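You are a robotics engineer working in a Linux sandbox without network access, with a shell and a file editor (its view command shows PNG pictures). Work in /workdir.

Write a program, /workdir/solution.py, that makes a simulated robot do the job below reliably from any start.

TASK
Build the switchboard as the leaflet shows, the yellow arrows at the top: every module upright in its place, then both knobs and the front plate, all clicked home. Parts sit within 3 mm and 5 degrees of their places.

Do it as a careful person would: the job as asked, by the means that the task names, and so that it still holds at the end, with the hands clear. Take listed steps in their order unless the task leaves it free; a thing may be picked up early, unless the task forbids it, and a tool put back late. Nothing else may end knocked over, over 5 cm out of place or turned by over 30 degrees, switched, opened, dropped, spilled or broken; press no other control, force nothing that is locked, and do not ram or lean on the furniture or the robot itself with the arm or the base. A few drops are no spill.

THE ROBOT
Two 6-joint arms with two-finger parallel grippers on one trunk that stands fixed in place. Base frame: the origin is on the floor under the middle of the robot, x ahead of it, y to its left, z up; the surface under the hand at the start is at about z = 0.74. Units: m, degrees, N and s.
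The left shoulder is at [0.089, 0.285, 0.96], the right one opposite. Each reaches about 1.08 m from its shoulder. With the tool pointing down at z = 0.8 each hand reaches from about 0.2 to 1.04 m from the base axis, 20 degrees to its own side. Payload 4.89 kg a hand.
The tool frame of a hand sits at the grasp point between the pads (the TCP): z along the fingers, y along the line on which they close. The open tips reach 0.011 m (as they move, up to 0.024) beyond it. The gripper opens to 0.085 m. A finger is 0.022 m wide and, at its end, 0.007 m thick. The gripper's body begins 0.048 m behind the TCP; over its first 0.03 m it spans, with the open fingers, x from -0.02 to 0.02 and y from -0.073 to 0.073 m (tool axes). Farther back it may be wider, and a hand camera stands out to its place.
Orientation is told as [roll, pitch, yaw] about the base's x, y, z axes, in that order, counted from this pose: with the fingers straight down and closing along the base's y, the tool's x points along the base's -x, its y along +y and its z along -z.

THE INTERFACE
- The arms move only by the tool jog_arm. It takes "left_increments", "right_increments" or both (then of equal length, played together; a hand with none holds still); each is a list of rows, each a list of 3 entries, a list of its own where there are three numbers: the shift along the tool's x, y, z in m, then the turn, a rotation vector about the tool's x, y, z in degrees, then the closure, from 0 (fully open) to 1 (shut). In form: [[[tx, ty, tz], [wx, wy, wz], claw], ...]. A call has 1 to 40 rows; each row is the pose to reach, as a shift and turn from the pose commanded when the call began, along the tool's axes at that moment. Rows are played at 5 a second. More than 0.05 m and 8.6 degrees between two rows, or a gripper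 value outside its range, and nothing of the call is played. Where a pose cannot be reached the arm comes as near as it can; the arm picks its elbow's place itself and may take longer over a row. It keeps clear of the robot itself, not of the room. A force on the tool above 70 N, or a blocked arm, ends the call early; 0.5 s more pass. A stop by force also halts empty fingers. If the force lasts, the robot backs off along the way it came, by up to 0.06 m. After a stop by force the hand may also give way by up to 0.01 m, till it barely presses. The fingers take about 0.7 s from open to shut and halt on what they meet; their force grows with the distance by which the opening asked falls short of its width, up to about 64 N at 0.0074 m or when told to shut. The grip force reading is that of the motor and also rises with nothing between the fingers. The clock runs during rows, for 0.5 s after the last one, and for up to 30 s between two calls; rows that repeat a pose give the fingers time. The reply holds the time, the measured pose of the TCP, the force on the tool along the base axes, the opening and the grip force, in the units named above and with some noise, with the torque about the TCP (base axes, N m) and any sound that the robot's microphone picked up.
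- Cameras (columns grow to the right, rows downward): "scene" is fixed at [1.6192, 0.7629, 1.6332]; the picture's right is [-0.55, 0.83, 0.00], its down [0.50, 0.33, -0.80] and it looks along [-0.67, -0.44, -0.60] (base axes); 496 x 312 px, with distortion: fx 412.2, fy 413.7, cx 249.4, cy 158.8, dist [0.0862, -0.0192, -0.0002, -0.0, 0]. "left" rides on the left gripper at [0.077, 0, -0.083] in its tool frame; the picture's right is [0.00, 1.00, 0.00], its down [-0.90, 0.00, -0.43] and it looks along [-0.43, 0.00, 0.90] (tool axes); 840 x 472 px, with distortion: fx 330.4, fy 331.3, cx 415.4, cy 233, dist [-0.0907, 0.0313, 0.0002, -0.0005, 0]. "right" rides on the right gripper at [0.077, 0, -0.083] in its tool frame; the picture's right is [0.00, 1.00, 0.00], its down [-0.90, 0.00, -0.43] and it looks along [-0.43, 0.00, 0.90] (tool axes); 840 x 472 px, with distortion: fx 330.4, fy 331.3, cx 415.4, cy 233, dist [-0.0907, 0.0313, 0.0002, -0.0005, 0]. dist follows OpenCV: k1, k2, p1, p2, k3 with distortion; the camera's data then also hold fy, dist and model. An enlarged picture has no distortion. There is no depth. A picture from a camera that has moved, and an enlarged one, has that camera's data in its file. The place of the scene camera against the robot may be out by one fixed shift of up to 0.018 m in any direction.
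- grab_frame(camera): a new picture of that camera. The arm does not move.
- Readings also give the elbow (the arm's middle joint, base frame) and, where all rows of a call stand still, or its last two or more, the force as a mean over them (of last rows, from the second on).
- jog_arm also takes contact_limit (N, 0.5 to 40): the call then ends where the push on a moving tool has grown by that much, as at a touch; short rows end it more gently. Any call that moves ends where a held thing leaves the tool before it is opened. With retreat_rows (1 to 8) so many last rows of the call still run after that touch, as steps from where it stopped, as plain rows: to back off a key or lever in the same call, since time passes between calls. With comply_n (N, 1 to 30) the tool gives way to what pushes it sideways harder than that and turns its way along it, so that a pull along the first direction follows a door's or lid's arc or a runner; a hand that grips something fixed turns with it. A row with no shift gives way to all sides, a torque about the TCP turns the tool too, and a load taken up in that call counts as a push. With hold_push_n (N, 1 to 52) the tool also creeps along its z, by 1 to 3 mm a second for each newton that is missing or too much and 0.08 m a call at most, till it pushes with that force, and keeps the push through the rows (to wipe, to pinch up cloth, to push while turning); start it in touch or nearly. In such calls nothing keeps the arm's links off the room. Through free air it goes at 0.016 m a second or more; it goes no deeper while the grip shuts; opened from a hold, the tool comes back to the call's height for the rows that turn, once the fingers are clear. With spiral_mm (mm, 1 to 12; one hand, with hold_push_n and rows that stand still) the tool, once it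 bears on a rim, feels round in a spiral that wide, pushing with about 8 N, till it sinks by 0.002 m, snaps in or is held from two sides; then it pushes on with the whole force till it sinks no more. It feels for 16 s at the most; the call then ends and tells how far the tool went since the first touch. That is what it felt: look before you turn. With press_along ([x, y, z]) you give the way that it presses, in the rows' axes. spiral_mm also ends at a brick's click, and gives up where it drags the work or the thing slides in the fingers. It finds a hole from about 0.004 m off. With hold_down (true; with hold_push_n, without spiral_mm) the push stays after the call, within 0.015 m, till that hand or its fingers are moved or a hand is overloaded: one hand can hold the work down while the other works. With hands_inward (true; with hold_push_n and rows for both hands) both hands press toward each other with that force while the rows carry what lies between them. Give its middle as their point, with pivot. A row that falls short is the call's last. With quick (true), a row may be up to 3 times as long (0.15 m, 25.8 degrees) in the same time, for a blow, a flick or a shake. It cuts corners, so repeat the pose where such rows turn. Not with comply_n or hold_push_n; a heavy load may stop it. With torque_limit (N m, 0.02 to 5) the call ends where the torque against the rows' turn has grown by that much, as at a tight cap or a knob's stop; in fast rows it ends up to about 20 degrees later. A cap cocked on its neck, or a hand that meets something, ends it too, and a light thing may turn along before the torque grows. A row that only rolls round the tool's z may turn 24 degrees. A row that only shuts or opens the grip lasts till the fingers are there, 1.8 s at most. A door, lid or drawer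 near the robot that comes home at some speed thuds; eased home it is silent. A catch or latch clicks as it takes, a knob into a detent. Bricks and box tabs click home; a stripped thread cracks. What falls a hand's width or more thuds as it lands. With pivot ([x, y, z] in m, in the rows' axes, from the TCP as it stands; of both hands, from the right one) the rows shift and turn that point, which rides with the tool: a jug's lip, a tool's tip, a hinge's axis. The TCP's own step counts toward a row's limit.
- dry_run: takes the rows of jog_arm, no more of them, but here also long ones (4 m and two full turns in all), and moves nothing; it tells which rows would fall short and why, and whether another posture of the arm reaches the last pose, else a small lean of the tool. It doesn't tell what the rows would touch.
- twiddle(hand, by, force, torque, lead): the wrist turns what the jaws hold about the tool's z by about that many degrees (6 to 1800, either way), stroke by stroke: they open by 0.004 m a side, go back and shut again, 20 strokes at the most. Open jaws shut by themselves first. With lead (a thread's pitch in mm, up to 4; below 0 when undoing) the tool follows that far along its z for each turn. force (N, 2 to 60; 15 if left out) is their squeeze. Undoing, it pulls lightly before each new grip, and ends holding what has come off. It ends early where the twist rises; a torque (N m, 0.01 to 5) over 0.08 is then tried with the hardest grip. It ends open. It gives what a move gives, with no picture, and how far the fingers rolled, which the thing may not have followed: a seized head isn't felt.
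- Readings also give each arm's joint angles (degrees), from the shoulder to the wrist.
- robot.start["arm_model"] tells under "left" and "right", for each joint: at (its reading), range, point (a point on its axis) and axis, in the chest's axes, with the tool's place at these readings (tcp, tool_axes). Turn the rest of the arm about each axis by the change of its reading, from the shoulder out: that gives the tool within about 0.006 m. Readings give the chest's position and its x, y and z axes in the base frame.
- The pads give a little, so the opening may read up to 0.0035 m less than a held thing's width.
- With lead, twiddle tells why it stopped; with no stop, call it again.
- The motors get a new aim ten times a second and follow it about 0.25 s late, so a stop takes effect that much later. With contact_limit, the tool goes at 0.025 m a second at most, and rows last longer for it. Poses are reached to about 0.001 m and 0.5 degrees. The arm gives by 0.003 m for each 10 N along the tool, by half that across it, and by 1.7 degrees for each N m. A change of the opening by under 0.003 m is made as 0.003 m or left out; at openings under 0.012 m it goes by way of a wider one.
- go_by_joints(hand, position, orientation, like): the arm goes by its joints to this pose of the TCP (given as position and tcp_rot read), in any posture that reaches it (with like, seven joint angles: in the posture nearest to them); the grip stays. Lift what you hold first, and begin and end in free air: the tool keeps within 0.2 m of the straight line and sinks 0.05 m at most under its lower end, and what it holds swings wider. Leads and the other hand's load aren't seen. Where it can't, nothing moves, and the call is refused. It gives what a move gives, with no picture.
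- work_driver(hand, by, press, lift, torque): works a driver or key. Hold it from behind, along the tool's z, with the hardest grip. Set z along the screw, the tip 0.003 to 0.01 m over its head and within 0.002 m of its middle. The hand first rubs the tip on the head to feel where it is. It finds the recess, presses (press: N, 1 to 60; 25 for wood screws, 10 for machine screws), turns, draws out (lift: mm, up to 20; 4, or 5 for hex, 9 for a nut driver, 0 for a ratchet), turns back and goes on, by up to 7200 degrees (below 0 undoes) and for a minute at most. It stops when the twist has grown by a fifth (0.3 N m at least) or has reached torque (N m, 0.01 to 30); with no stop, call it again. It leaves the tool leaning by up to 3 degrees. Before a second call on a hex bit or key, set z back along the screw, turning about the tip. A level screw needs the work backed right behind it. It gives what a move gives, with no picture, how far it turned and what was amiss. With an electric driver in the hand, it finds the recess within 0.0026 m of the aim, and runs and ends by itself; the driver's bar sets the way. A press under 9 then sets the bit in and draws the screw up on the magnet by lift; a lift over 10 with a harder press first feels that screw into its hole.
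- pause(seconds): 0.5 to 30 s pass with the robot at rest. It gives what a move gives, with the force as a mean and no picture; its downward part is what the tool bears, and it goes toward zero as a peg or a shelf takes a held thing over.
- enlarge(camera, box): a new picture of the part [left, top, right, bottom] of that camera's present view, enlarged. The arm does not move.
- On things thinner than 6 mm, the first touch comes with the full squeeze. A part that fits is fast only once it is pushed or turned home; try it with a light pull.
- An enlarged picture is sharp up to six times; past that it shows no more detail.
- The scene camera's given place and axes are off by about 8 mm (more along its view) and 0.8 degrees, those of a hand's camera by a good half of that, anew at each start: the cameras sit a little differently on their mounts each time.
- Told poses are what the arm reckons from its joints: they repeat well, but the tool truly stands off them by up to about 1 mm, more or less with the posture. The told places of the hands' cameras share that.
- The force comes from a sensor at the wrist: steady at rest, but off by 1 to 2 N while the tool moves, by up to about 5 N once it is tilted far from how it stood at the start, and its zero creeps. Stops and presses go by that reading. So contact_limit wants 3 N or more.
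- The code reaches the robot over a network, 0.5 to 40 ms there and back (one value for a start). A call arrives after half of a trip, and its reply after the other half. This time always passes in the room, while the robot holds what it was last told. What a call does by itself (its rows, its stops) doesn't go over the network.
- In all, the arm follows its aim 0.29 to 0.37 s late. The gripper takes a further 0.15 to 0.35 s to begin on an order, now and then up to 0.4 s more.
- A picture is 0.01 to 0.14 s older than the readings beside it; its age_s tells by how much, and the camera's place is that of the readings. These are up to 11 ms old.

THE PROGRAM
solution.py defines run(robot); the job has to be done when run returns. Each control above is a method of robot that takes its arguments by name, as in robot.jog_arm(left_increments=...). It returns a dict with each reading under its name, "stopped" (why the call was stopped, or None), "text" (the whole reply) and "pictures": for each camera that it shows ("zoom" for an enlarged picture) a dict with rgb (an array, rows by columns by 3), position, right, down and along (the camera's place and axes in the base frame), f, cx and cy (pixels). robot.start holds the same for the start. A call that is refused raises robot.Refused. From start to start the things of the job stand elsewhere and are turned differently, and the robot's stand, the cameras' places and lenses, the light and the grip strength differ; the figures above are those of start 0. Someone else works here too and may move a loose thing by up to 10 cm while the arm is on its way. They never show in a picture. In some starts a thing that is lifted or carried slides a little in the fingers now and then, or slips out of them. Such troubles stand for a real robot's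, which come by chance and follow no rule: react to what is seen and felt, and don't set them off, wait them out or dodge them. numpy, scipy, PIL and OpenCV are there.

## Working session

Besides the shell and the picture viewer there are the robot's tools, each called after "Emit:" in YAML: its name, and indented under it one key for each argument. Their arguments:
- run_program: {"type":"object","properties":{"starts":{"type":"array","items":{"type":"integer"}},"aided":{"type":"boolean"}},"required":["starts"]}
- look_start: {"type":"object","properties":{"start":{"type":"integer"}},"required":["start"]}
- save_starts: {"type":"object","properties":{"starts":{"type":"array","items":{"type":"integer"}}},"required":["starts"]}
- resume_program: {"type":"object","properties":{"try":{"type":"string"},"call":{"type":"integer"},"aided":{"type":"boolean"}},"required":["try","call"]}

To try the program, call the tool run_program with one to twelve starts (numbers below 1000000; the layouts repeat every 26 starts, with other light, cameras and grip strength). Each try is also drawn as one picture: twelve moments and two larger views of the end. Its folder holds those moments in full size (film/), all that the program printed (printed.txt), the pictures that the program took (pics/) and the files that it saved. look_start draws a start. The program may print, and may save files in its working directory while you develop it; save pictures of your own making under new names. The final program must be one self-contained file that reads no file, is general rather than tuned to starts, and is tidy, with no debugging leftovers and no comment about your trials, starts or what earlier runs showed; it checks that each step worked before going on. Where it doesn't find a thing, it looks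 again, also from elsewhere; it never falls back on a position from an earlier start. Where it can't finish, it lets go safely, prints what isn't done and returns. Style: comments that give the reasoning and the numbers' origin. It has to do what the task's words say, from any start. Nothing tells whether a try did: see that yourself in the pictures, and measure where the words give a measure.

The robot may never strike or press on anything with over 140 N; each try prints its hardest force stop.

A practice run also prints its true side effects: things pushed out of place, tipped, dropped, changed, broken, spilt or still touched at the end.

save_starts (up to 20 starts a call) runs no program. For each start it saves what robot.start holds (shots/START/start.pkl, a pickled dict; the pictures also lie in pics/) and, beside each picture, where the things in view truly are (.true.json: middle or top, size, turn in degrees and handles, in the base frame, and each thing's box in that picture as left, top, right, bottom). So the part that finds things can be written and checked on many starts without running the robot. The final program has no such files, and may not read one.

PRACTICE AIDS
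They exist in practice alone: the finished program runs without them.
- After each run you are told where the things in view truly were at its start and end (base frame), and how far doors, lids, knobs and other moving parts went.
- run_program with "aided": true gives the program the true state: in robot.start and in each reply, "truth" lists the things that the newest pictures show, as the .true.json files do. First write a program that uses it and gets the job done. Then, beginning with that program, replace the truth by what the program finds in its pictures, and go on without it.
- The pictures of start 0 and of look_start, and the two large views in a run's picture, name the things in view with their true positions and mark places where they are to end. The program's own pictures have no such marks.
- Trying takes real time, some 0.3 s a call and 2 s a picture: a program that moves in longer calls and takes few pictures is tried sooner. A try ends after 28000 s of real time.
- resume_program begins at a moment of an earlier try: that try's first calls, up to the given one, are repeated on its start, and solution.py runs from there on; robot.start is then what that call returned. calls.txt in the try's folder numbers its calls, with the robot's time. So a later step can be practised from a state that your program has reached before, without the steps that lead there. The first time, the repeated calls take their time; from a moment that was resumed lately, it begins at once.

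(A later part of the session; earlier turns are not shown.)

Emit:
run_program:
  starts: [5,13,22,1]

```text
start 5: the program ran to its end; ended at 19 s after 15 calls; force stops 0; side effects: none; picture: runs/009_start5/film.png
truly, at the start (base frame, m): switchboard box middle [0.819, 0.32, 0.763], turned -136.0 degrees; two-way switch middle [0.679, 0.166, 0.758], turned -142.0 degrees; light switch middle [0.678, 0.273, 0.751], turned 33.0 degrees; light switch middle [0.687, 0.005, 0.751], turned -117.0 degrees; light switch middle [0.756, 0.17, 0.758], turned -128.0 degrees; bell push middle [0.556, 0.049, 0.751], turned -161.0 degrees; two-way switch middle [0.601, -0.025, 0.758], turned -126.0 degrees; fan regulator middle [0.538, 0.266, 0.762], turned -56.0 degrees; light switch middle [0.727, 0.065, 0.758], turned -154.0 degrees; light switch middle [0.514, 0.184, 0.758], turned -129.0 degrees; light dimmer middle [0.809, -0.008, 0.762], turned 50.0 degrees; five-pin insert middle [0.723, 0.472, 0.756], turned -134.0 degrees; power switch middle [0.596, 0.154, 0.758], turned -154.0 degrees; phone charger insert middle [0.889, 0.44, 0.75], turned -153.0 degrees; five-pin insert middle [0.463, 0.154, 0.756], turned -131.0 degrees; white fan knob middle [0.863, 0.55, 0.748], turned -155.0 degrees
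truly, at the end (base frame, m): switchboard box middle [0.819, 0.32, 0.763], turned -136.0 degrees; two-way switch middle [0.679, 0.166, 0.758], turned -142.0 degrees; light switch middle [0.678, 0.273, 0.751], turned 33.0 degrees; light switch middle [0.687, 0.005, 0.751], turned -117.0 degrees; light switch middle [0.756, 0.17, 0.758], turned -128.0 degrees; bell push middle [0.556, 0.049, 0.751], turned -161.0 degrees; two-way switch middle [0.601, -0.025, 0.758], turned -126.0 degrees; fan regulator middle [0.538, 0.266, 0.762], turned -56.0 degrees; light switch middle [0.727, 0.065, 0.758], turned -154.0 degrees; light switch middle [0.514, 0.184, 0.758], turned -129.0 degrees; light dimmer middle [0.809, -0.008, 0.762], turned 50.0 degrees; five-pin insert middle [0.723, 0.472, 0.756], turned -134.0 degrees; power switch middle [0.596, 0.154, 0.758], turned -154.0 degrees; phone charger insert middle [0.889, 0.44, 0.75], turned -153.0 degrees; five-pin insert middle [0.463, 0.154, 0.756], turned -131.0 degrees; white fan knob middle [0.863, 0.55, 0.748], turned -155.0 degrees
ERR None 0.001506651917331928 [17.2 31.5 52.6 84.1 89.8 17.1] [17.3 31.5 52.7 84.2 90.  17.3]

start 13: the program ran to its end; ended at 18 s after 15 calls; force stops 0; side effects: none; picture: runs/009_start13/film.png
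truly, at the start (base frame, m): switchboard box middle [0.8, 0.051, 0.763], turned 180.0 degrees; two-way switch middle [0.658, 0.213, 0.751], turned -175.0 degrees; light switch middle [0.638, 0.307, 0.751], turned -82.0 degrees; light switch middle [0.583, 0.218, 0.758], turned 177.0 degrees; light switch middle [0.655, 0.028, 0.751], turned -110.0 degrees; bell push middle [0.516, 0.181, 0.751], turned -149.0 degrees; two-way switch middle [0.543, -0.004, 0.758], turned -169.0 degrees; fan regulator middle [0.911, 0.292, 0.762], turned 73.0 degrees; light switch middle [0.515, 0.106, 0.751], turned -73.0 degrees; light switch middle [0.514, 0.278, 0.758], turned 149.0 degrees; light dimmer middle [0.596, 0.149, 0.762], turned 172.0 degrees; five-pin insert middle [0.384, 0.312, 0.756], turned -38.0 degrees; power switch middle [0.398, 0.233, 0.758], turned 154.0 degrees; phone charger insert middle [0.772, 0.205, 0.75], turned -44.0 degrees; five-pin insert middle [0.762, 0.285, 0.756], turned -106.0 degrees; white fan knob middle [1.016, 0.307, 0.748], turned 104.0 degrees
truly, at the end (base frame, m): switchboard box middle [0.8, 0.051, 0.763], turned 180.0 degrees; two-way switch middle [0.658, 0.213, 0.751], turned -175.0 degrees; light switch middle [0.638, 0.307, 0.751], turned -82.0 degrees; light switch middle [0.583, 0.218, 0.758], turned 177.0 degrees; light switch middle [0.655, 0.028, 0.751], turned -110.0 degrees; bell push middle [0.516, 0.181, 0.751], turned -149.0 degrees; two-way switch middle [0.543, -0.004, 0.758], turned -169.0 degrees; fan regulator middle [0.911, 0.292, 0.762], turned 73.0 degrees; light switch middle [0.515, 0.106, 0.751], turned -73.0 degrees; light switch middle [0.514, 0.278, 0.758], turned 149.0 degrees; light dimmer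 middle [0.596, 0.149, 0.762], turned 172.0 degrees; five-pin insert middle [0.384, 0.312, 0.756], turned -38.0 degrees; power switch middle [0.398, 0.233, 0.758], turned 154.0 degrees; phone charger insert middle [0.772, 0.205, 0.75], turned -44.0 degrees; five-pin insert middle [0.762, 0.285, 0.756], turned -106.0 degrees; white fan knob middle [1.016, 0.307, 0.748], turned 104.0 degrees

start 22: the program ran to its end; ended at 18 s after 15 calls; force stops 0; side effects: none; picture: runs/009_start22/film.png
truly, at the start (base frame, m): switchboard box middle [0.852, 0.049, 0.763], turned -80.0 degrees; two-way switch middle [0.678, 0.165, 0.758], turned 173.0 degrees; light switch middle [0.584, 0.248, 0.758], turned 157.0 degrees; light switch middle [0.571, 0.146, 0.751], turned -37.0 degrees; light switch middle [0.673, 0.058, 0.751], turned -46.0 degrees; bell push middle [0.324, 0.312, 0.751], turned 120.0 degrees; two-way switch middle [0.459, 0.09, 0.758], turned -178.0 degrees; fan regulator middle [0.536, -0.07, 0.762], turned 144.0 degrees; light switch middle [0.587, 0.071, 0.758], turned 144.0 degrees; light switch middle [0.491, 0.333, 0.758], turned -174.0 degrees; light dimmer middle [0.579, 0.318, 0.762], turned 102.0 degrees; five-pin insert middle [0.619, -0.034, 0.756], turned -60.0 degrees; power switch middle [0.424, 0.267, 0.758], turned -168.0 degrees; phone charger insert middle [0.761, 0.295, 0.75], turned -71.0 degrees; five-pin insert middle [0.33, 0.176, 0.756], turned -112.0 degrees; white fan knob middle [1.0, 0.304, 0.748], turned -168.0 degrees
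truly, at the end (base frame, m): switchboard box middle [0.852, 0.049, 0.763], turned -80.0 degrees; two-way switch middle [0.678, 0.165, 0.758], turned 173.0 degrees; light switch middle [0.584, 0.248, 0.758], turned 157.0 degrees; light switch middle [0.571, 0.146, 0.751], turned -37.0 degrees; light switch middle [0.673, 0.058, 0.751], turned -46.0 degrees; bell push middle [0.324, 0.312, 0.751], turned 120.0 degrees; two-way switch middle [0.459, 0.09, 0.758], turned -178.0 degrees; fan regulator middle [0.536, -0.07, 0.762], turned 144.0 degrees; light switch middle [0.587, 0.071, 0.758], turned 144.0 degrees; light switch middle [0.491, 0.333, 0.758], turned -174.0 degrees; light dimmer middle [0.579, 0.318, 0.762], turned 102.0 degrees; five-pin insert middle [0.619, -0.034, 0.756], turned -60.0 degrees; power switch middle [0.424, 0.267, 0.758], turned -168.0 degrees; phone charger insert middle [0.761, 0.295, 0.75], turned -71.0 degrees; five-pin insert middle [0.33, 0.176, 0.756], turned -112.0 degrees; white fan knob middle [1.0, 0.304, 0.748], turned -168.0 degrees

start 1: the program ran to its end; ended at 19 s after 15 calls; force stops 0; side effects: none; picture: runs/009_start1/film.png
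truly, at the start (base frame, m): switchboard box middle [0.86, 0.078, 0.763], turned -170.0 degrees; two-way switch middle [0.561, 0.28, 0.758], turned 142.0 degrees; light switch middle [0.69, 0.298, 0.751], turned 177.0 degrees; light switch middle [0.504, 0.184, 0.758], turned 169.0 degrees; light switch middle [0.667, 0.105, 0.758], turned 139.0 degrees; bell push middle [0.545, -0.056, 0.751], turned -29.0 degrees; two-way switch middle [0.386, 0.136, 0.751], turned 30.0 degrees; fan regulator middle [0.373, 0.284, 0.762], turned 138.0 degrees; light switch middle [0.547, 0.037, 0.751], turned 92.0 degrees; light switch middle [0.489, 0.307, 0.758], turned -158.0 degrees; light dimmer middle [0.618, -0.027, 0.762], turned -84.0 degrees; five-pin insert middle [0.568, 0.126, 0.756], turned 154.0 degrees; power switch middle [0.452, 0.193, 0.758], turned 168.0 degrees; phone charger insert middle [0.691, 0.179, 0.75], turned 47.0 degrees; five-pin insert middle [0.843, 0.277, 0.756], turned -81.0 degrees; white fan knob middle [0.902, 0.252, 0.748], turned -173.0 degrees
truly, at the end (base frame, m): switchboard box middle [0.86, 0.078, 0.763], turned -170.0 degrees; two-way switch middle [0.561, 0.28, 0.758], turned 142.0 degrees; light switch middle [0.69, 0.298, 0.751], turned 177.0 degrees; light switch middle [0.504, 0.184, 0.758], turned 169.0 degrees; light switch middle [0.667, 0.105, 0.758], turned 139.0 degrees; bell push middle [0.545, -0.056, 0.751], turned -29.0 degrees; two-way switch middle [0.386, 0.136, 0.751], turned 30.0 degrees; fan regulator middle [0.373, 0.284, 0.762], turned 138.0 degrees; light switch middle [0.547, 0.037, 0.751], turned 92.0 degrees; light switch middle [0.489, 0.307, 0.758], turned -158.0 degrees; light dimmer middle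 [0.618, -0.027, 0.762], turned -84.0 degrees; five-pin insert middle [0.568, 0.126, 0.756], turned 154.0 degrees; power switch middle [0.452, 0.193, 0.758], turned 168.0 degrees; phone charger insert middle [0.691, 0.179, 0.75], turned 47.0 degrees; five-pin insert middle [0.843, 0.277, 0.756], turned -81.0 degrees; white fan knob middle [0.902, 0.252, 0.748], turned -173.0 degrees
```

```bash
cd /workdir; ls . src tools; wc -l src/*; cat src/p1_base.py src/p2_shapes.py
```

```text
.:
core.py
data
pics
runs
shots
solution.py
src
start0
tools
view

src:
p1_base.py
p2_shapes.py
p3_vision.py
p4_arm.py
p5_world.py

tools:
build.sh
cal1.py
dev.py
e1.py
e2.py
e3.py
e4.py
geo.py
kin.py
leaf.py
lib0.py
m1.py
m2.py
m3.py
sheet.py
shw.py
summ.py
vis.py
   64 src/p1_base.py
  200 src/p2_shapes.py
  174 src/p3_vision.py
  133 src/p4_arm.py
  197 src/p5_world.py
  768 total
import cv2
import numpy as np
from scipy.optimize import least_squares
from scipy.spatial import ConvexHull
from scipy.spatial.transform import Rotation

inv, norm = np.linalg.inv, np.linalg.norm
MM = 1e-3
UP = np.array([0.0, 0.0, 1.0])


class Trouble(Exception):
    """A step did not work; the caller looks again and decides what to do."""


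# ---------------------------------------------------------------- geometry

def turn(axis, degrees):
    return Rotation.from_euler(axis, degrees, degrees=True).as_matrix()


def pose(p=(0, 0, 0), R=None):
    T = np.eye(4)
    T[:3, 3] = p
    if R is not None:
        T[:3, :3] = R
    return T


def twist(x):
    """The pose for a shift (m) and a rotation vector (rad)."""
    return pose(x[:3], Rotation.from_rotvec(x[3:]).as_matrix())


def apply(T, points):
    return np.asarray(points) @ T[:3, :3].T + T[:3, 3]


def shifted(T, by):
    return pose(by) @ T


def heading(v):
    return np.degrees(np.arctan2(v[1], v[0]))


def wrap(degrees):
    return (degrees + 180) % 360 - 180


def angle_between(A, B):
    return np.degrees(Rotation.from_matrix(A[:3, :3].T @ B[:3, :3]).magnitude())


DOWN = np.diag([-1.0, 1.0, -1.0])  # the tool's axes at roll = pitch = yaw = 0


def hand_axes(yaw, pitch=0.0):
    """Jaws level. A pitch below 0 lifts the camera's side of the hand."""
    return turn("z", yaw) @ turn("y", pitch) @ DOWN


def hand_yaw(T):
    return wrap(heading(T[:3, 1]) - 90)


# ---------------------------------------------------------------- shapes
# All sizes are in mm, measured in close pictures of the parts.

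def oblong(x0, x1, y0, y1, z):
    return np.array([[x0, y0, z], [x1, y0, z], [x1, y1, z], [x0, y1, z]], float)


def centred(w, h, z, x=0.0, y=0.0):
    return oblong(x - w / 2, x + w / 2, y - h / 2, y + h / 2, z)


def disc(r, z, x=0.0, y=0.0, n=10):
    a = 2 * np.pi * np.arange(n) / n
    r = r * 2 / (1 + np.cos(np.pi / n))  # so that the sides straddle the true circle
    return np.column_stack([x + r * np.cos(a), y + r * np.sin(a), np.full(n, z)])


def block(x0, x1, y0, y1, z0, z1, paint=None):
    return oblong(x0, x1, y0, y1, z0), oblong(x0, x1, y0, y1, z1), paint


def unit_normal(face):
    n = np.cross(face, np.roll(face, -1, 0)).sum(0)
    return n / norm(n)


def within(face, points):
    """Which points, seen along the normal of a convex face, lie inside it."""
    inward = np.cross(unit_normal(face), np.roll(face, -1, 0) - face)
    return (((points[:, None] - face) * inward).sum(2) >= 0).all(1)


def scatter(face, spacing):
    """Points spread over a convex face, and the area that each stands for."""
    n = unit_normal(face)
    u = (face[1] - face[0]) / norm(face[1] - face[0])
    axes = np.array([u, np.cross(n, u)])
    flat = (face - face[0]) @ axes.T
    low, size = flat.min(0), np.ptp(flat, axis=0)
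    counts = np.maximum(1, np.round(size / spacing)).astype(int)
    grid = np.stack(np.meshgrid(*[(np.arange(k) + 0.5) / k for k in counts]), -1).reshape(-1, 2)
    points = face[0] + (low + grid * size) @ axes
    return points[within(face, points)], size.prod() / counts.prod()


class Shape:
    """Convex solids (lower outline, upper outline, paint) and flat marks (outline, paint).

    It keeps points on its skin, to compare colours, and points on its edges, to fit a pose.
    """

    def __init__(self, solids, marks=(), spacing=None, outlines=None):
        faces, self.hulls, lines = [], [], []
        planes = np.zeros((len(solids), max(len(s[0]) for s in solids) + 2, 4))
        planes[..., 3] = -1
        for k, (low, high, paint) in enumerate(solids):
            low, high, n = low * MM, high * MM, len(low)
            own = [low[::-1], high] + [np.array([low[i - 1], low[i], high[i], high[i - 1]]) for i in range(n)]
            planes[k, :n + 2] = [[*unit_normal(f), -unit_normal(f) @ f[0]] for f in own]
            faces += [(f, paint) for f in own]
            self.hulls.append(np.vstack([low, high]))
            lines += [(ring[i - 1], ring[i]) for ring in (low, high) for i in range(n)]
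            lines += list(zip(low, high)) if n == 4 else []
        self.planes, self.corners = planes, np.vstack(self.hulls)
        self.low, self.high = self.corners.min(0), self.corners.max(0)
        self.middle = (self.low + self.high) / 2
        if spacing:
            marks = [(outline * MM, paint) for outline, paint in marks]
            rings = [m[0] for m in marks]
            if outlines is not None:
                lines, rings = [], rings + [o * MM for o in outlines]
            self.cover(faces, marks, spacing * MM)
            self.trace(lines + [(ring[i - 1], ring[i]) for ring in rings for i in range(len(ring))], spacing * MM)

    def depth(self, points):
        """How far outside the shape each point is (below 0 inside); near corners a little too small."""
        return (points @ self.planes[..., :3].transpose(0, 2, 1) + self.planes[:, None, :, 3]).max(2).min(0)

    def cover(self, faces, marks, spacing):
        rows = []
        for k, (face, paint) in enumerate(faces + marks):
            is_mark, n = k >= len(faces), unit_normal(face)
            points, area = scatter(face, spacing / 2 if is_mark else spacing)
            keep = self.depth(points + 0.2 * MM * n) > 0
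            for mark, _ in [] if is_mark else marks:
                keep &= ~(within(mark, points) & (abs((points - mark[0]) @ unit_normal(mark)) < MM))
            rows += [(p, n, area, PAINTS[paint], is_mark) for p in points[keep]]
        self.skin, self.normals, self.areas, self.paints, self.marked = map(np.array, zip(*rows))
        self.order = np.argsort(np.arange(len(rows)) * 0.618034 % 1)  # any first few are evenly spread

    def trace(self, lines, spacing):
        rows = {}
        for a, b in lines:
            n = max(1, round(norm(b - a) / spacing))
            for t in (np.arange(n) + 0.5) / n:
                rows[tuple(np.round(a + t * (b - a), 6))] = (b - a) / norm(b - a)
        self.rim, self.rim_along = np.array(list(rows)), np.array(list(rows.values()))

    def resting(self, down):
        """The turn that lays the shape on the side toward `down`, and how high its middle then is."""
        hull = ConvexHull(self.corners - self.middle).equations
        *normal, offset = hull[np.argmax(hull[:, :3] @ down / -hull[:, 3])]
        return Rotation.align_vectors([-UP], [normal])[0].as_matrix(), -offset

    def hides(self, points, eye):
        """Which points lie behind the shape for an eye; all in the shape's own frame."""
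        normals, offsets = self.planes[..., :3], self.planes[..., 3]
        at_point = points @ normals.transpose(0, 2, 1) + offsets[:, None] + 0.05 * MM
        at_eye = (normals @ eye + offsets)[:, None] + 0.05 * MM
        cross = at_point / np.where(at_point == at_eye, 1e-12, at_point - at_eye)
        enter = np.where(at_point > 0, np.where(at_eye > 0, 2, cross), 0).max(2)
        leave = np.where((at_point <= 0) & (at_eye > 0), cross, 1).min(2)
        return (enter < leave).any(0)


# Colours of faces that look up, in a picture scaled so that the bench's wood has the colour WOOD.
WOOD = np.array([165.0, 136.0, 92.0])
PAINTS = {"white": (222, 222, 214), "grey": (135, 138, 142), "dark": (64, 65, 68), "black": (55, 55, 55),
          "yellow": (220, 182, 48), "red": (175, 52, 50), "blue": (62, 95, 165), "green": (80, 180, 80),
          "steel": (175, 178, 182), "box": (88, 91, 95), "label": (235, 205, 80), "brown": (112, 86, 72),
          "paper": (205, 202, 192), "print": (75, 56, 44)}

PITCH, ROW_PITCH = 22.5, 66.0  # of the box's slots along a row, and of its rows
LENGTH, NECK, FACE = 44.6, 22.0, 32.0  # a module's length; heights of its head's underside and face
BOX_TOP, KNOB_HEIGHT, SHAFT_TOP, PLATE_THICK = 45.0, 16.0, 44.0, 8.0


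def module_shape(units, paint, extra=(), marks=()):
    """A head on one or two dark bodies with tapered feet. It stands on z = 0, its top end toward +y."""
    solids = []
    for x in (np.arange(units) - (units - 1) / 2) * PITCH:
        solids += [(centred(14.2, 35.8, 0, x), centred(18.6, 40.2, 4.5, x), "dark"),
                   (centred(18.6, 40.2, 4.5, x), centred(18.6, 40.2, NECK, x), "dark")]
    width = units * PITCH - 0.6
    solids.append((centred(width, LENGTH, NECK), centred(width, LENGTH, FACE), paint))
    return Shape(solids + list(extra), marks, spacing=2.2)


def switch_shape(paint, mark):
    top = centred(18.2, 38.2, FACE + 0.9)
    top[:2, 2] = FACE + 3.0  # the rocker stands out farther at the lower end
    flag = centred(10, 4, FACE + 1.5, y=13.5)
    return module_shape(1, paint, [(centred(18.2, 38.2, FACE), top, paint)], [(flag, mark)])


def dial_shape(paint, mark, dots):
    marks = [(disc(1.65, FACE, 18 * np.cos(a), 18 * np.sin(a), 6), mark)
             for a in np.radians(np.linspace(-30, 210, dots))]
    marks.append((np.array([[-9, -19.5, FACE], [9, -19.5, FACE], [9, -15, FACE]]), mark))
    return module_shape(2, paint, [(disc(3, FACE, n=8), disc(2.8, SHAFT_TOP, n=8), "steel")], marks)


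def knob_shape(radius, paint):
    ring = lambda r, z: disc(r, z, n=20)
    bevel = KNOB_HEIGHT - 1.5
    return Shape([(ring(radius - 0.3, 0), ring(radius, bevel), paint),
                  (ring(radius, bevel), ring(radius - 1.5, KNOB_HEIGHT), paint)], spacing=2.2)


def frame_shape(size, window, z0, z1, paint, marks=()):
    """A slab with three windows, one for each row."""
    (w, h), (a, b) = np.array(size) / 2, np.array(window) / 2
    ys = [-h, -ROW_PITCH - b, -ROW_PITCH + b, -b, b, ROW_PITCH - b, ROW_PITCH + b, h]
    solids = [block(-a, a, y0, y1, z0, z1, paint) for y0, y1 in zip(ys[::2], ys[1::2])]
    solids += [block(-w, -a, -h, h, z0, z1, paint), block(a, w, -h, h, z0, z1, paint)]
    outlines = [centred(*size, z1)] + [centred(*window, z1, y=k * ROW_PITCH) for k in (-1, 0, 1)]
    return Shape(solids, marks, spacing=5, outlines=outlines)


def leaflet_shape():
    """The board in its own plane, with the dark pictures of the finished switchboard."""
    marks = [(oblong(111, 198, 15, 118, 0), "print"), (oblong(18, 88, 42, 108, 0), "print"),
             (oblong(-85, -18, 48, 105, 0), "print"), (oblong(-188, -118, 158, 222, 0), "dark")]
    shape = Shape([block(-210, 210, 0, 300, -4, 0, "paper")], marks, spacing=12, outlines=[])
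    outline = oblong(-210, 210, 0, 300, 0) * MM
    shape.trace([(outline[i - 1], outline[i]) for i in range(4)], 8 * MM)
    return shape


SHAPES = {
    "light switch": switch_shape("white", "red"),
    "two-way switch": switch_shape("grey", "red"),
    "bell push": switch_shape("yellow", "black"),
    "power switch": switch_shape("red", "white"),
    "charger": module_shape(1, "black", marks=[(centred(7.4, 12.2, FACE, y=y), "steel") for y in (-6.8, 9.8)]
                            + [(disc(1.9, FACE, y=-17.5, n=6), "green")]),
    "five-pin insert": module_shape(2, "white", marks=[
        (disc(r, FACE, x, y, 8), "black")
        for r, x, y in [(4.4, 0, 12.3), (2.4, -10.3, 0), (2.4, 10.3, 0), (3.2, -9.6, -10), (3.2, 9.6, -10)]]),
    "fan regulator": dial_shape("blue", "white", 5),
    "dimmer": dial_shape("grey", "black", 11),
    "white knob": knob_shape(14, "white"),
    "black knob": knob_shape(12, "dark"),
}
BOX = frame_shape((171.8, 207.8), (132.1, 41.1), 0, BOX_TOP, "box", [(centred(60, 13, BOX_TOP, y=95.5), "label")])
PLATE = frame_shape((191.6, 227.8), (136.9, 46.9), 0, PLATE_THICK, "brown")
LEAFLET = leaflet_shape()
LEAFLET_REST = pose([0, 0, 4 * MM], turn("x", 60))  # it leans back on its stand
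```

```bash
cd /workdir; cat src/p3_vision.py src/p4_arm.py
```

```text
# ---------------------------------------------------------------- vision

def tones(rgb):
    """Brightness and two hues on a log scale; the 20 keeps the grain of dark pixels small."""
    r, g, b = np.moveaxis(np.log(np.asarray(rgb, np.float32) + 20), -1, 0)
    return np.stack([(r + g + b) / 3, r - g, g - b], -1)


def wood_colour(rgb):
    """The median colour of the light, orange pixels, or None where there are few."""
    pixels = cv2.resize(rgb, None, fx=0.2, fy=0.2, interpolation=cv2.INTER_AREA).reshape(-1, 3).astype(float)
    light, red, yellow = tones(pixels).T
    wood = (red > 0.04) & (red < 0.36) & (yellow > 0.17) & (yellow < 0.6) & (light > 4.45)
    if wood.mean() < 0.04:
        return None
    wood &= light > np.percentile(light[wood], 30)
    return np.median(pixels[wood], 0)


class View:
    """An enlarged (so undistorted) picture, its camera, and what of the hand is in the way."""

    def __init__(self, picture, mount, wood, hand=()):
        u, _, v = np.linalg.svd(np.column_stack([picture[k] for k in ("right", "down", "along")]))
        self.told = pose(picture["position"], u @ v)
        self.camera = self.told @ mount
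        self.f, self.centre = picture["f"], np.array([picture["cx"], picture["cy"]])
        self.rgb, self.hand = picture["rgb"], list(hand)
        self.size = np.array(self.rgb.shape[1::-1])
        own = wood_colour(self.rgb)
        self.wood = wood if own is None else own
        rgb = cv2.GaussianBlur(self.rgb.astype(np.float32), (0, 0), 0.8) * (WOOD / self.wood).astype(np.float32)
        self.roots = 16 * np.sqrt(rgb + 4)  # so that edges between dark faces count too
        self.tones = tones(rgb)
        light, red, yellow = np.moveaxis(self.tones - tones(WOOD), -1, 0)
        # Shadows make the wood much darker, but hardly change its hue.
        self.woodiness = np.exp(-0.5 * ((light / np.where(light > 0, 0.16, 0.42)) ** 2
                                        + (red / 0.055) ** 2 + (yellow / 0.075) ** 2))
        self.ground = np.log(STRAY + self.woodiness).astype(np.float32)

    @property
    def eye(self):
        return self.camera[:3, 3]

    def project(self, points, camera=None):
        camera = self.camera if camera is None else camera
        q = (points - camera[:3, 3]) @ camera[:3, :3]
        return q[..., :2] / np.maximum(q[..., 2:], 0.01) * self.f + self.centre

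    def on_plane(self, pixels, z):
        flat = (np.asarray(pixels, float) - self.centre) / self.f
        rays = np.concatenate([flat, np.ones_like(flat[..., :1])], -1) @ self.camera[:3, :3].T
        return self.eye + rays * (z - self.eye[2]) / np.minimum(rays[..., 2:], -0.05)

    def framed(self, points, border=2):
        uv = self.project(points)
        return ((uv > border) & (uv < self.size - 1 - border)).all(-1)

    def clear(self, points, others=()):
        """Which points are in the picture and not behind the hand or the given (shape, pose) pairs."""
        seen = self.framed(points)
        for shape, T in self.hand + list(others):
            if seen.any():
                back = inv(T)
                seen[seen] = ~shape.hides(apply(back, points[seen]), apply(back, self.eye))
        return seen

    def outline(self, things, grow=0):
        """The pixels that (shape, pose) pairs cover, grown by so many pixels."""
        mask = np.zeros(self.size[::-1], np.uint8)
        for shape, T in things:
            for hull in shape.hulls:
                points = apply(T, hull)
                if ((points - self.eye) @ self.camera[:3, 2]).max() > 0.02:
                    cv2.fillConvexPoly(mask, cv2.convexHull(self.project(points).round().astype(np.int32)), 1)
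        return cv2.dilate(mask, np.ones((2 * grow + 1,) * 2, np.uint8)) > 0

    def edges(self, points, along, reach):
        """Looks across each edge, `reach` pixels either way: the pixel found, the way across, a weight."""
        uv = self.project(points)
        tangent = self.project(points + 0.1 * MM * along) - uv
        tangent /= norm(tangent, axis=1, keepdims=True) + 1e-12
        across = tangent[:, ::-1] * [1, -1]
        steps = np.arange(-reach - 1, reach + 2)
        grid = (uv[:, None, None] + steps[:, None, None] * across[:, None, None]
                + np.array([-2, 0, 2])[:, None] * tangent[:, None, None]).astype(np.float32).reshape(len(uv), -1, 2)
        profile = cv2.remap(self.roots, grid[..., 0], grid[..., 1], cv2.INTER_LINEAR,
                            borderMode=cv2.BORDER_REPLICATE).reshape(len(uv), len(steps), 3, 3).mean(2)
        slope = norm(profile[:, 2:] - profile[:, :-2], axis=2) / 2
        before, here, after, steps = slope[:, :-2], slope[:, 1:-1], slope[:, 2:], steps[2:-2]
        merit = (here >= before) * (here >= after) * np.minimum(here, 15) * np.exp(-(steps / reach) ** 2)
        best = (np.arange(len(uv)), merit.argmax(1))
        bend = np.minimum(before[best] - 2 * here[best] + after[best], -1e-6)
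        offset = steps[best[1]] + np.clip(0.5 * (before[best] - after[best]) / bend, -0.5, 0.5)
        weight = (merit[best] > 0) * (here[best] > 2) * np.minimum(here[best] / 8, 1)
        return uv + offset[:, None] * across, across, weight


STRAY = 0.012  # the likelihood of a colour that is neither wood nor the expected paint
SIDE_LIGHT = np.array([0.58, 0.54, 0.48])  # upright faces are dimmer, and lit warmly by the bench


def likeness(shape, T, view, others=(), shifts=None, count=None):
    """How much better the shape at T explains the colours than the bare bench does.

    Returns the evidence summed over the seen skin, and that skin's area (both in mm^2);
    with shifts, one sum for each shift of T.
    """
    pick = shape.order[:count]
    every = len(shape.skin) / len(pick)
    points, normals = apply(T, shape.skin[pick]), shape.normals[pick] @ T[:3, :3].T
    rays = view.eye - points
    facing = (rays * normals).sum(1) / norm(rays, axis=1)
    seen = facing > 0.05
    seen[seen] = ~shape.hides(shape.skin[pick[seen]], apply(inv(T), view.eye))
    if shifts is None:
        seen[seen] = view.clear(points[seen], others)
    pick, points, up = pick[seen], points[seen], np.clip(normals[seen, 2:], -0.5, 1)
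    weights = shape.areas[pick] * facing[seen] * every / MM ** 2 * np.where(shape.marked[pick], 2, 1)
    expected = tones(shape.paints[pick] * (SIDE_LIGHT + (1 - SIDE_LIGHT) * up))
    spread = ((1 + 0.6 * (1 - up)) * [0.15, 0.06, 0.07] + 0.2 * abs(expected) * [0, 1, 1]).astype(np.float32)
    uv = view.project(points[None] + (0 if shifts is None else shifts[:, None])).round().astype(int)
    inside = ((uv >= 0) & (uv < view.size)).all(-1)
    u, v = np.clip(uv[..., 0], 0, view.size[0] - 1), np.clip(uv[..., 1], 0, view.size[1] - 1)
    match = np.exp(-0.5 * (((view.tones[v, u] - expected) / spread) ** 2).sum(-1))
    evidence = ((np.log(0.15 * STRAY + 0.5 * match) - view.ground[v, u]) * inside) @ weights
    return (evidence[0] if shifts is None else evidence), weights.sum()


def seen_edges(shape, T, view, others, reach):
    """Edge points in the shape's frame, with what View.edges finds for them."""
    points = apply(T, shape.rim)
    seen = view.clear(points, [(shape, T)] + list(others))
    if not seen.any():
        return shape.rim[seen], np.zeros((0, 2)), np.zeros((0, 2)), np.zeros(0)
    pixels = int(np.clip(reach * view.f / norm(points[seen].mean(0) - view.eye), 3, 60))
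    return (shape.rim[seen], *view.edges(points[seen], shape.rim_along[seen] @ T[:3, :3].T, pixels))


FLAT = np.array([1, 1, 0, 0, 0, 1.0])  # a thing that rests on a known height: x, y and turn are free


def fit(shape, T, views, others=(), free=FLAT, reaches=(4, 2.5, 1.5, 0.8, 0.6), axes=np.eye(3)):
    """Moves the shape's edges onto the pictures' edges.

    `free` says how far (m, rad) the pose may stray along and about `axes`; `reaches` (mm) how far
    edges are sought in each round. Returns the pose and the share of edge points that then agree.
    """
    frame = pose(apply(T, shape.middle), axes)
    placed = lambda x: frame @ twist(x) @ inv(frame) @ T
    x, loose, share = np.zeros(6), np.flatnonzero(free), 0.0
    for reach in reaches:
        found = [(view, *seen_edges(shape, placed(x), view, others, reach * MM)) for view in views]
        weights = np.concatenate([f[4] for f in found])
        if (weights > 0).sum() < 12:
            return placed(x), 0.0
        scale = np.concatenate([norm(apply(placed(x), f[1]) - f[0].eye, axis=1) / f[0].f for f in found])

        def misses(x):
            now = placed(x)
            return scale * np.concatenate([((view.project(apply(now, points)) - pixels) * across).sum(1)
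                                           for view, points, pixels, across, _ in found])

        for _ in range(3):
            miss = misses(x)
            slopes = np.column_stack([(misses(x + 1e-5 * np.eye(6)[k]) - miss) / 1e-5 for k in loose])
            # Neighbouring points err alike, so each counts as if it were only good to 1 mm.
            w = weights / (1 + (miss / np.maximum(0.25 * reach * MM, 0.5 * scale)) ** 2) / MM ** 2
            prior = 1 / np.asarray(free)[loose] ** 2
            x[loose] -= np.linalg.solve(slopes.T * w @ slopes + np.diag(prior), slopes.T * w @ miss + prior * x[loose])
        share = np.mean((weights > 0) & (abs(misses(x)) < np.maximum(0.5 * MM, 1.2 * scale)))
    return placed(x), share


# ---------------------------------------------------------------- the arm

OPEN = 85 * MM


def tip_reach(gap):
    """How far the fingertips stand beyond the TCP: they swing on a 57 mm link."""
    return 24 * MM - (57 * MM - np.sqrt((57 * MM) ** 2 - (gap / 2 - 6 * MM) ** 2))


def closure(gap):
    return float(np.clip(1 - gap / OPEN, 0, 1))


def finger_blocks(gap):
    """The fingers and their links as blocks in the tool's frame (mm), measured in side views."""
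    tip, y = tip_reach(gap) / MM, gap / 2 / MM
    blocks = []
    for side in (1, -1):
        for half, inner, outer, front, back in [(11, y, y + 7, tip, tip - 38), (11, y + 7, y + 13.5, tip - 6, tip - 38),
                                                (19, y - 4, y + 32, tip - 37, -48)]:
            blocks.append(block(-half, half, *sorted([side * inner, side * outer]), back, front))
    return blocks


def hand_shape(gap):
    """What of the hand its own camera sees."""
    return Shape(finger_blocks(gap) + [block(-20, 20, -75, 75, -70, -47)])


class Reach:
    """Closed-form joint angles of the left arm, with its lengths from the arm model."""
    LOW = np.array([-120, -60, 12, 35, 22, -170])
    HIGH = np.array([120, 100, 152, 230, 150, 170])

    def __init__(self, start):
        model = start["arm_model"]["left"]
        axes, origin = np.array(start["chest axes"]), np.array(start["chest position"])
        base, shoulder, _, elbow, wrist1, wrist2, _ = np.array(model["point"]) @ axes + origin
        tcp = np.array(model["tcp"]) @ axes + origin
        across, along = np.array(model["axis"])[[1, 5]] @ axes
        down = np.array(model["tool_axes"])[2] @ axes
        self.base = base
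        self.upper = norm(np.cross(elbow - shoulder, across))
        self.fore = norm(np.cross(wrist1 - elbow, across))
        self.side = (wrist2 - base) @ across
        self.wrist = (tcp - wrist2) @ along
        self.hand = (tcp - wrist2) @ down

    def solve(self, T):
        """The joint angles and the middles of the wrist's three joints, or None."""
        x, z = T[:3, 0], T[:3, 2]
        wrist3 = T[:3, 3] - self.hand * z
        w = wrist3 - self.base
        if norm(w[:2]) < 0.15:
            return None
        phi = np.arctan2(w[1], w[0]) - np.arcsin(self.side / norm(w[:2]))
        out, across = np.array([np.cos(phi), np.sin(phi), 0]), np.array([-np.sin(phi), np.cos(phi), 0])
        lean = np.arctan2(z @ out, z[2]) % (2 * np.pi) - np.pi / 2
        link = np.sin(lean) * out + np.cos(lean) * UP
        w = w - self.wrist * link
        r, h = w @ out, w[2]
        bend = (r * r + h * h - self.upper ** 2 - self.fore ** 2) / (2 * self.upper * self.fore)
        if abs(bend) > 1:
            return None
        elbow = np.arccos(bend)
        shoulder = np.arctan2(r, h) - np.arctan2(self.fore * np.sin(elbow), self.upper + self.fore * bend)
        q = np.degrees([-phi, shoulder, elbow, shoulder + elbow + np.pi / 2 - lean,
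                        np.arccos(-z @ across), np.arctan2(np.cross(link, x) @ z, -link @ x)])
        wrist2 = wrist3 - self.wrist * link
        return q, np.array([wrist3, wrist2, wrist2 - self.side * across])

    def margin(self, T):
        """Degrees left to the nearest joint limit; below 0 where the pose is out of reach."""
        found = self.solve(T)
        return -1 if found is None else min((found[0] - self.LOW).min(), (self.HIGH - found[0]).min())


class Arm:
    def __init__(self, robot, side):
        self.robot, self.side = robot, side
        self.reach = Reach(robot.start) if side == "left" else None
        self.read(robot.start)
        self.aim, self.opening = self.pose.copy(), OPEN

    def read(self, reply):
        get = lambda name: np.array(reply[f"{self.side}_{name}"])
        self.reply = reply
        self.pose = pose(get("position"), turn("xyz", get("tcp_rot")) @ DOWN)
        self.force, self.joints = get("contact_force"), np.delete(get("joint angles"), 2)
        self.gap, self.squeeze = float(get("finger_gap")), float(get("grip_force"))

    def play(self, poses, opening=None, **options):
        """Plays poses as rows. Returns why the call was stopped, or None."""
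        if opening is not None:
            self.opening = opening
        while poses:
            batch, poses = poses[:40], poses[40:]
            steps = [inv(self.aim) @ T for T in batch]
            rows = [[S[:3, 3].tolist(), Rotation.from_matrix(S[:3, :3]).as_rotvec(degrees=True).tolist(),
                     closure(self.opening)] for S in steps]
            self.read(self.robot.jog_arm(**{f"{self.side}_increments": rows}, **options))
            self.aim = batch[-1]
            stopped = self.reply["stopped"]
            if stopped or options or not poses:
                self.aim = self.pose.copy()
            if stopped:
                return stopped
        return None

    def line(self, A, B, step=0.04, spin=None):
        """Poses from A to B, at most `step` and 8 degrees apart."""
        a, b = hand_yaw(A), hand_yaw(B)
        if spin is None:
            spin = wrap(b - a)
        lean_a, lean_b = turn("z", -a) @ A[:3, :3], turn("z", -b) @ B[:3, :3]
        lean = Rotation.from_matrix(lean_b @ lean_a.T).as_rotvec()
        way = B[:3, 3] - A[:3, 3]
        n = int(max(norm(way) / step, np.hypot(spin, np.degrees(norm(lean))) / 7.5)) + 1
        return [pose(A[:3, 3] + t * way,
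                     turn("z", a + t * spin) @ Rotation.from_rotvec(t * lean).as_matrix() @ lean_a)
                for t in np.arange(1, n + 1) / n]

    def spin_between(self, A, B):
        """The turn about the vertical from A to B that keeps the last joint within its range."""
        qa, qb = self.reach.solve(A)[0], self.reach.solve(B)[0]
        rough = (qb[5] - qb[0]) - (qa[5] - qa[0])
        return rough + wrap(hand_yaw(B) - hand_yaw(A) - rough)

    def move(self, T, opening=None, step=0.04, rest=1, **options):
        return self.play(self.line(self.aim, T, step) + [T] * rest, opening, **options)
```

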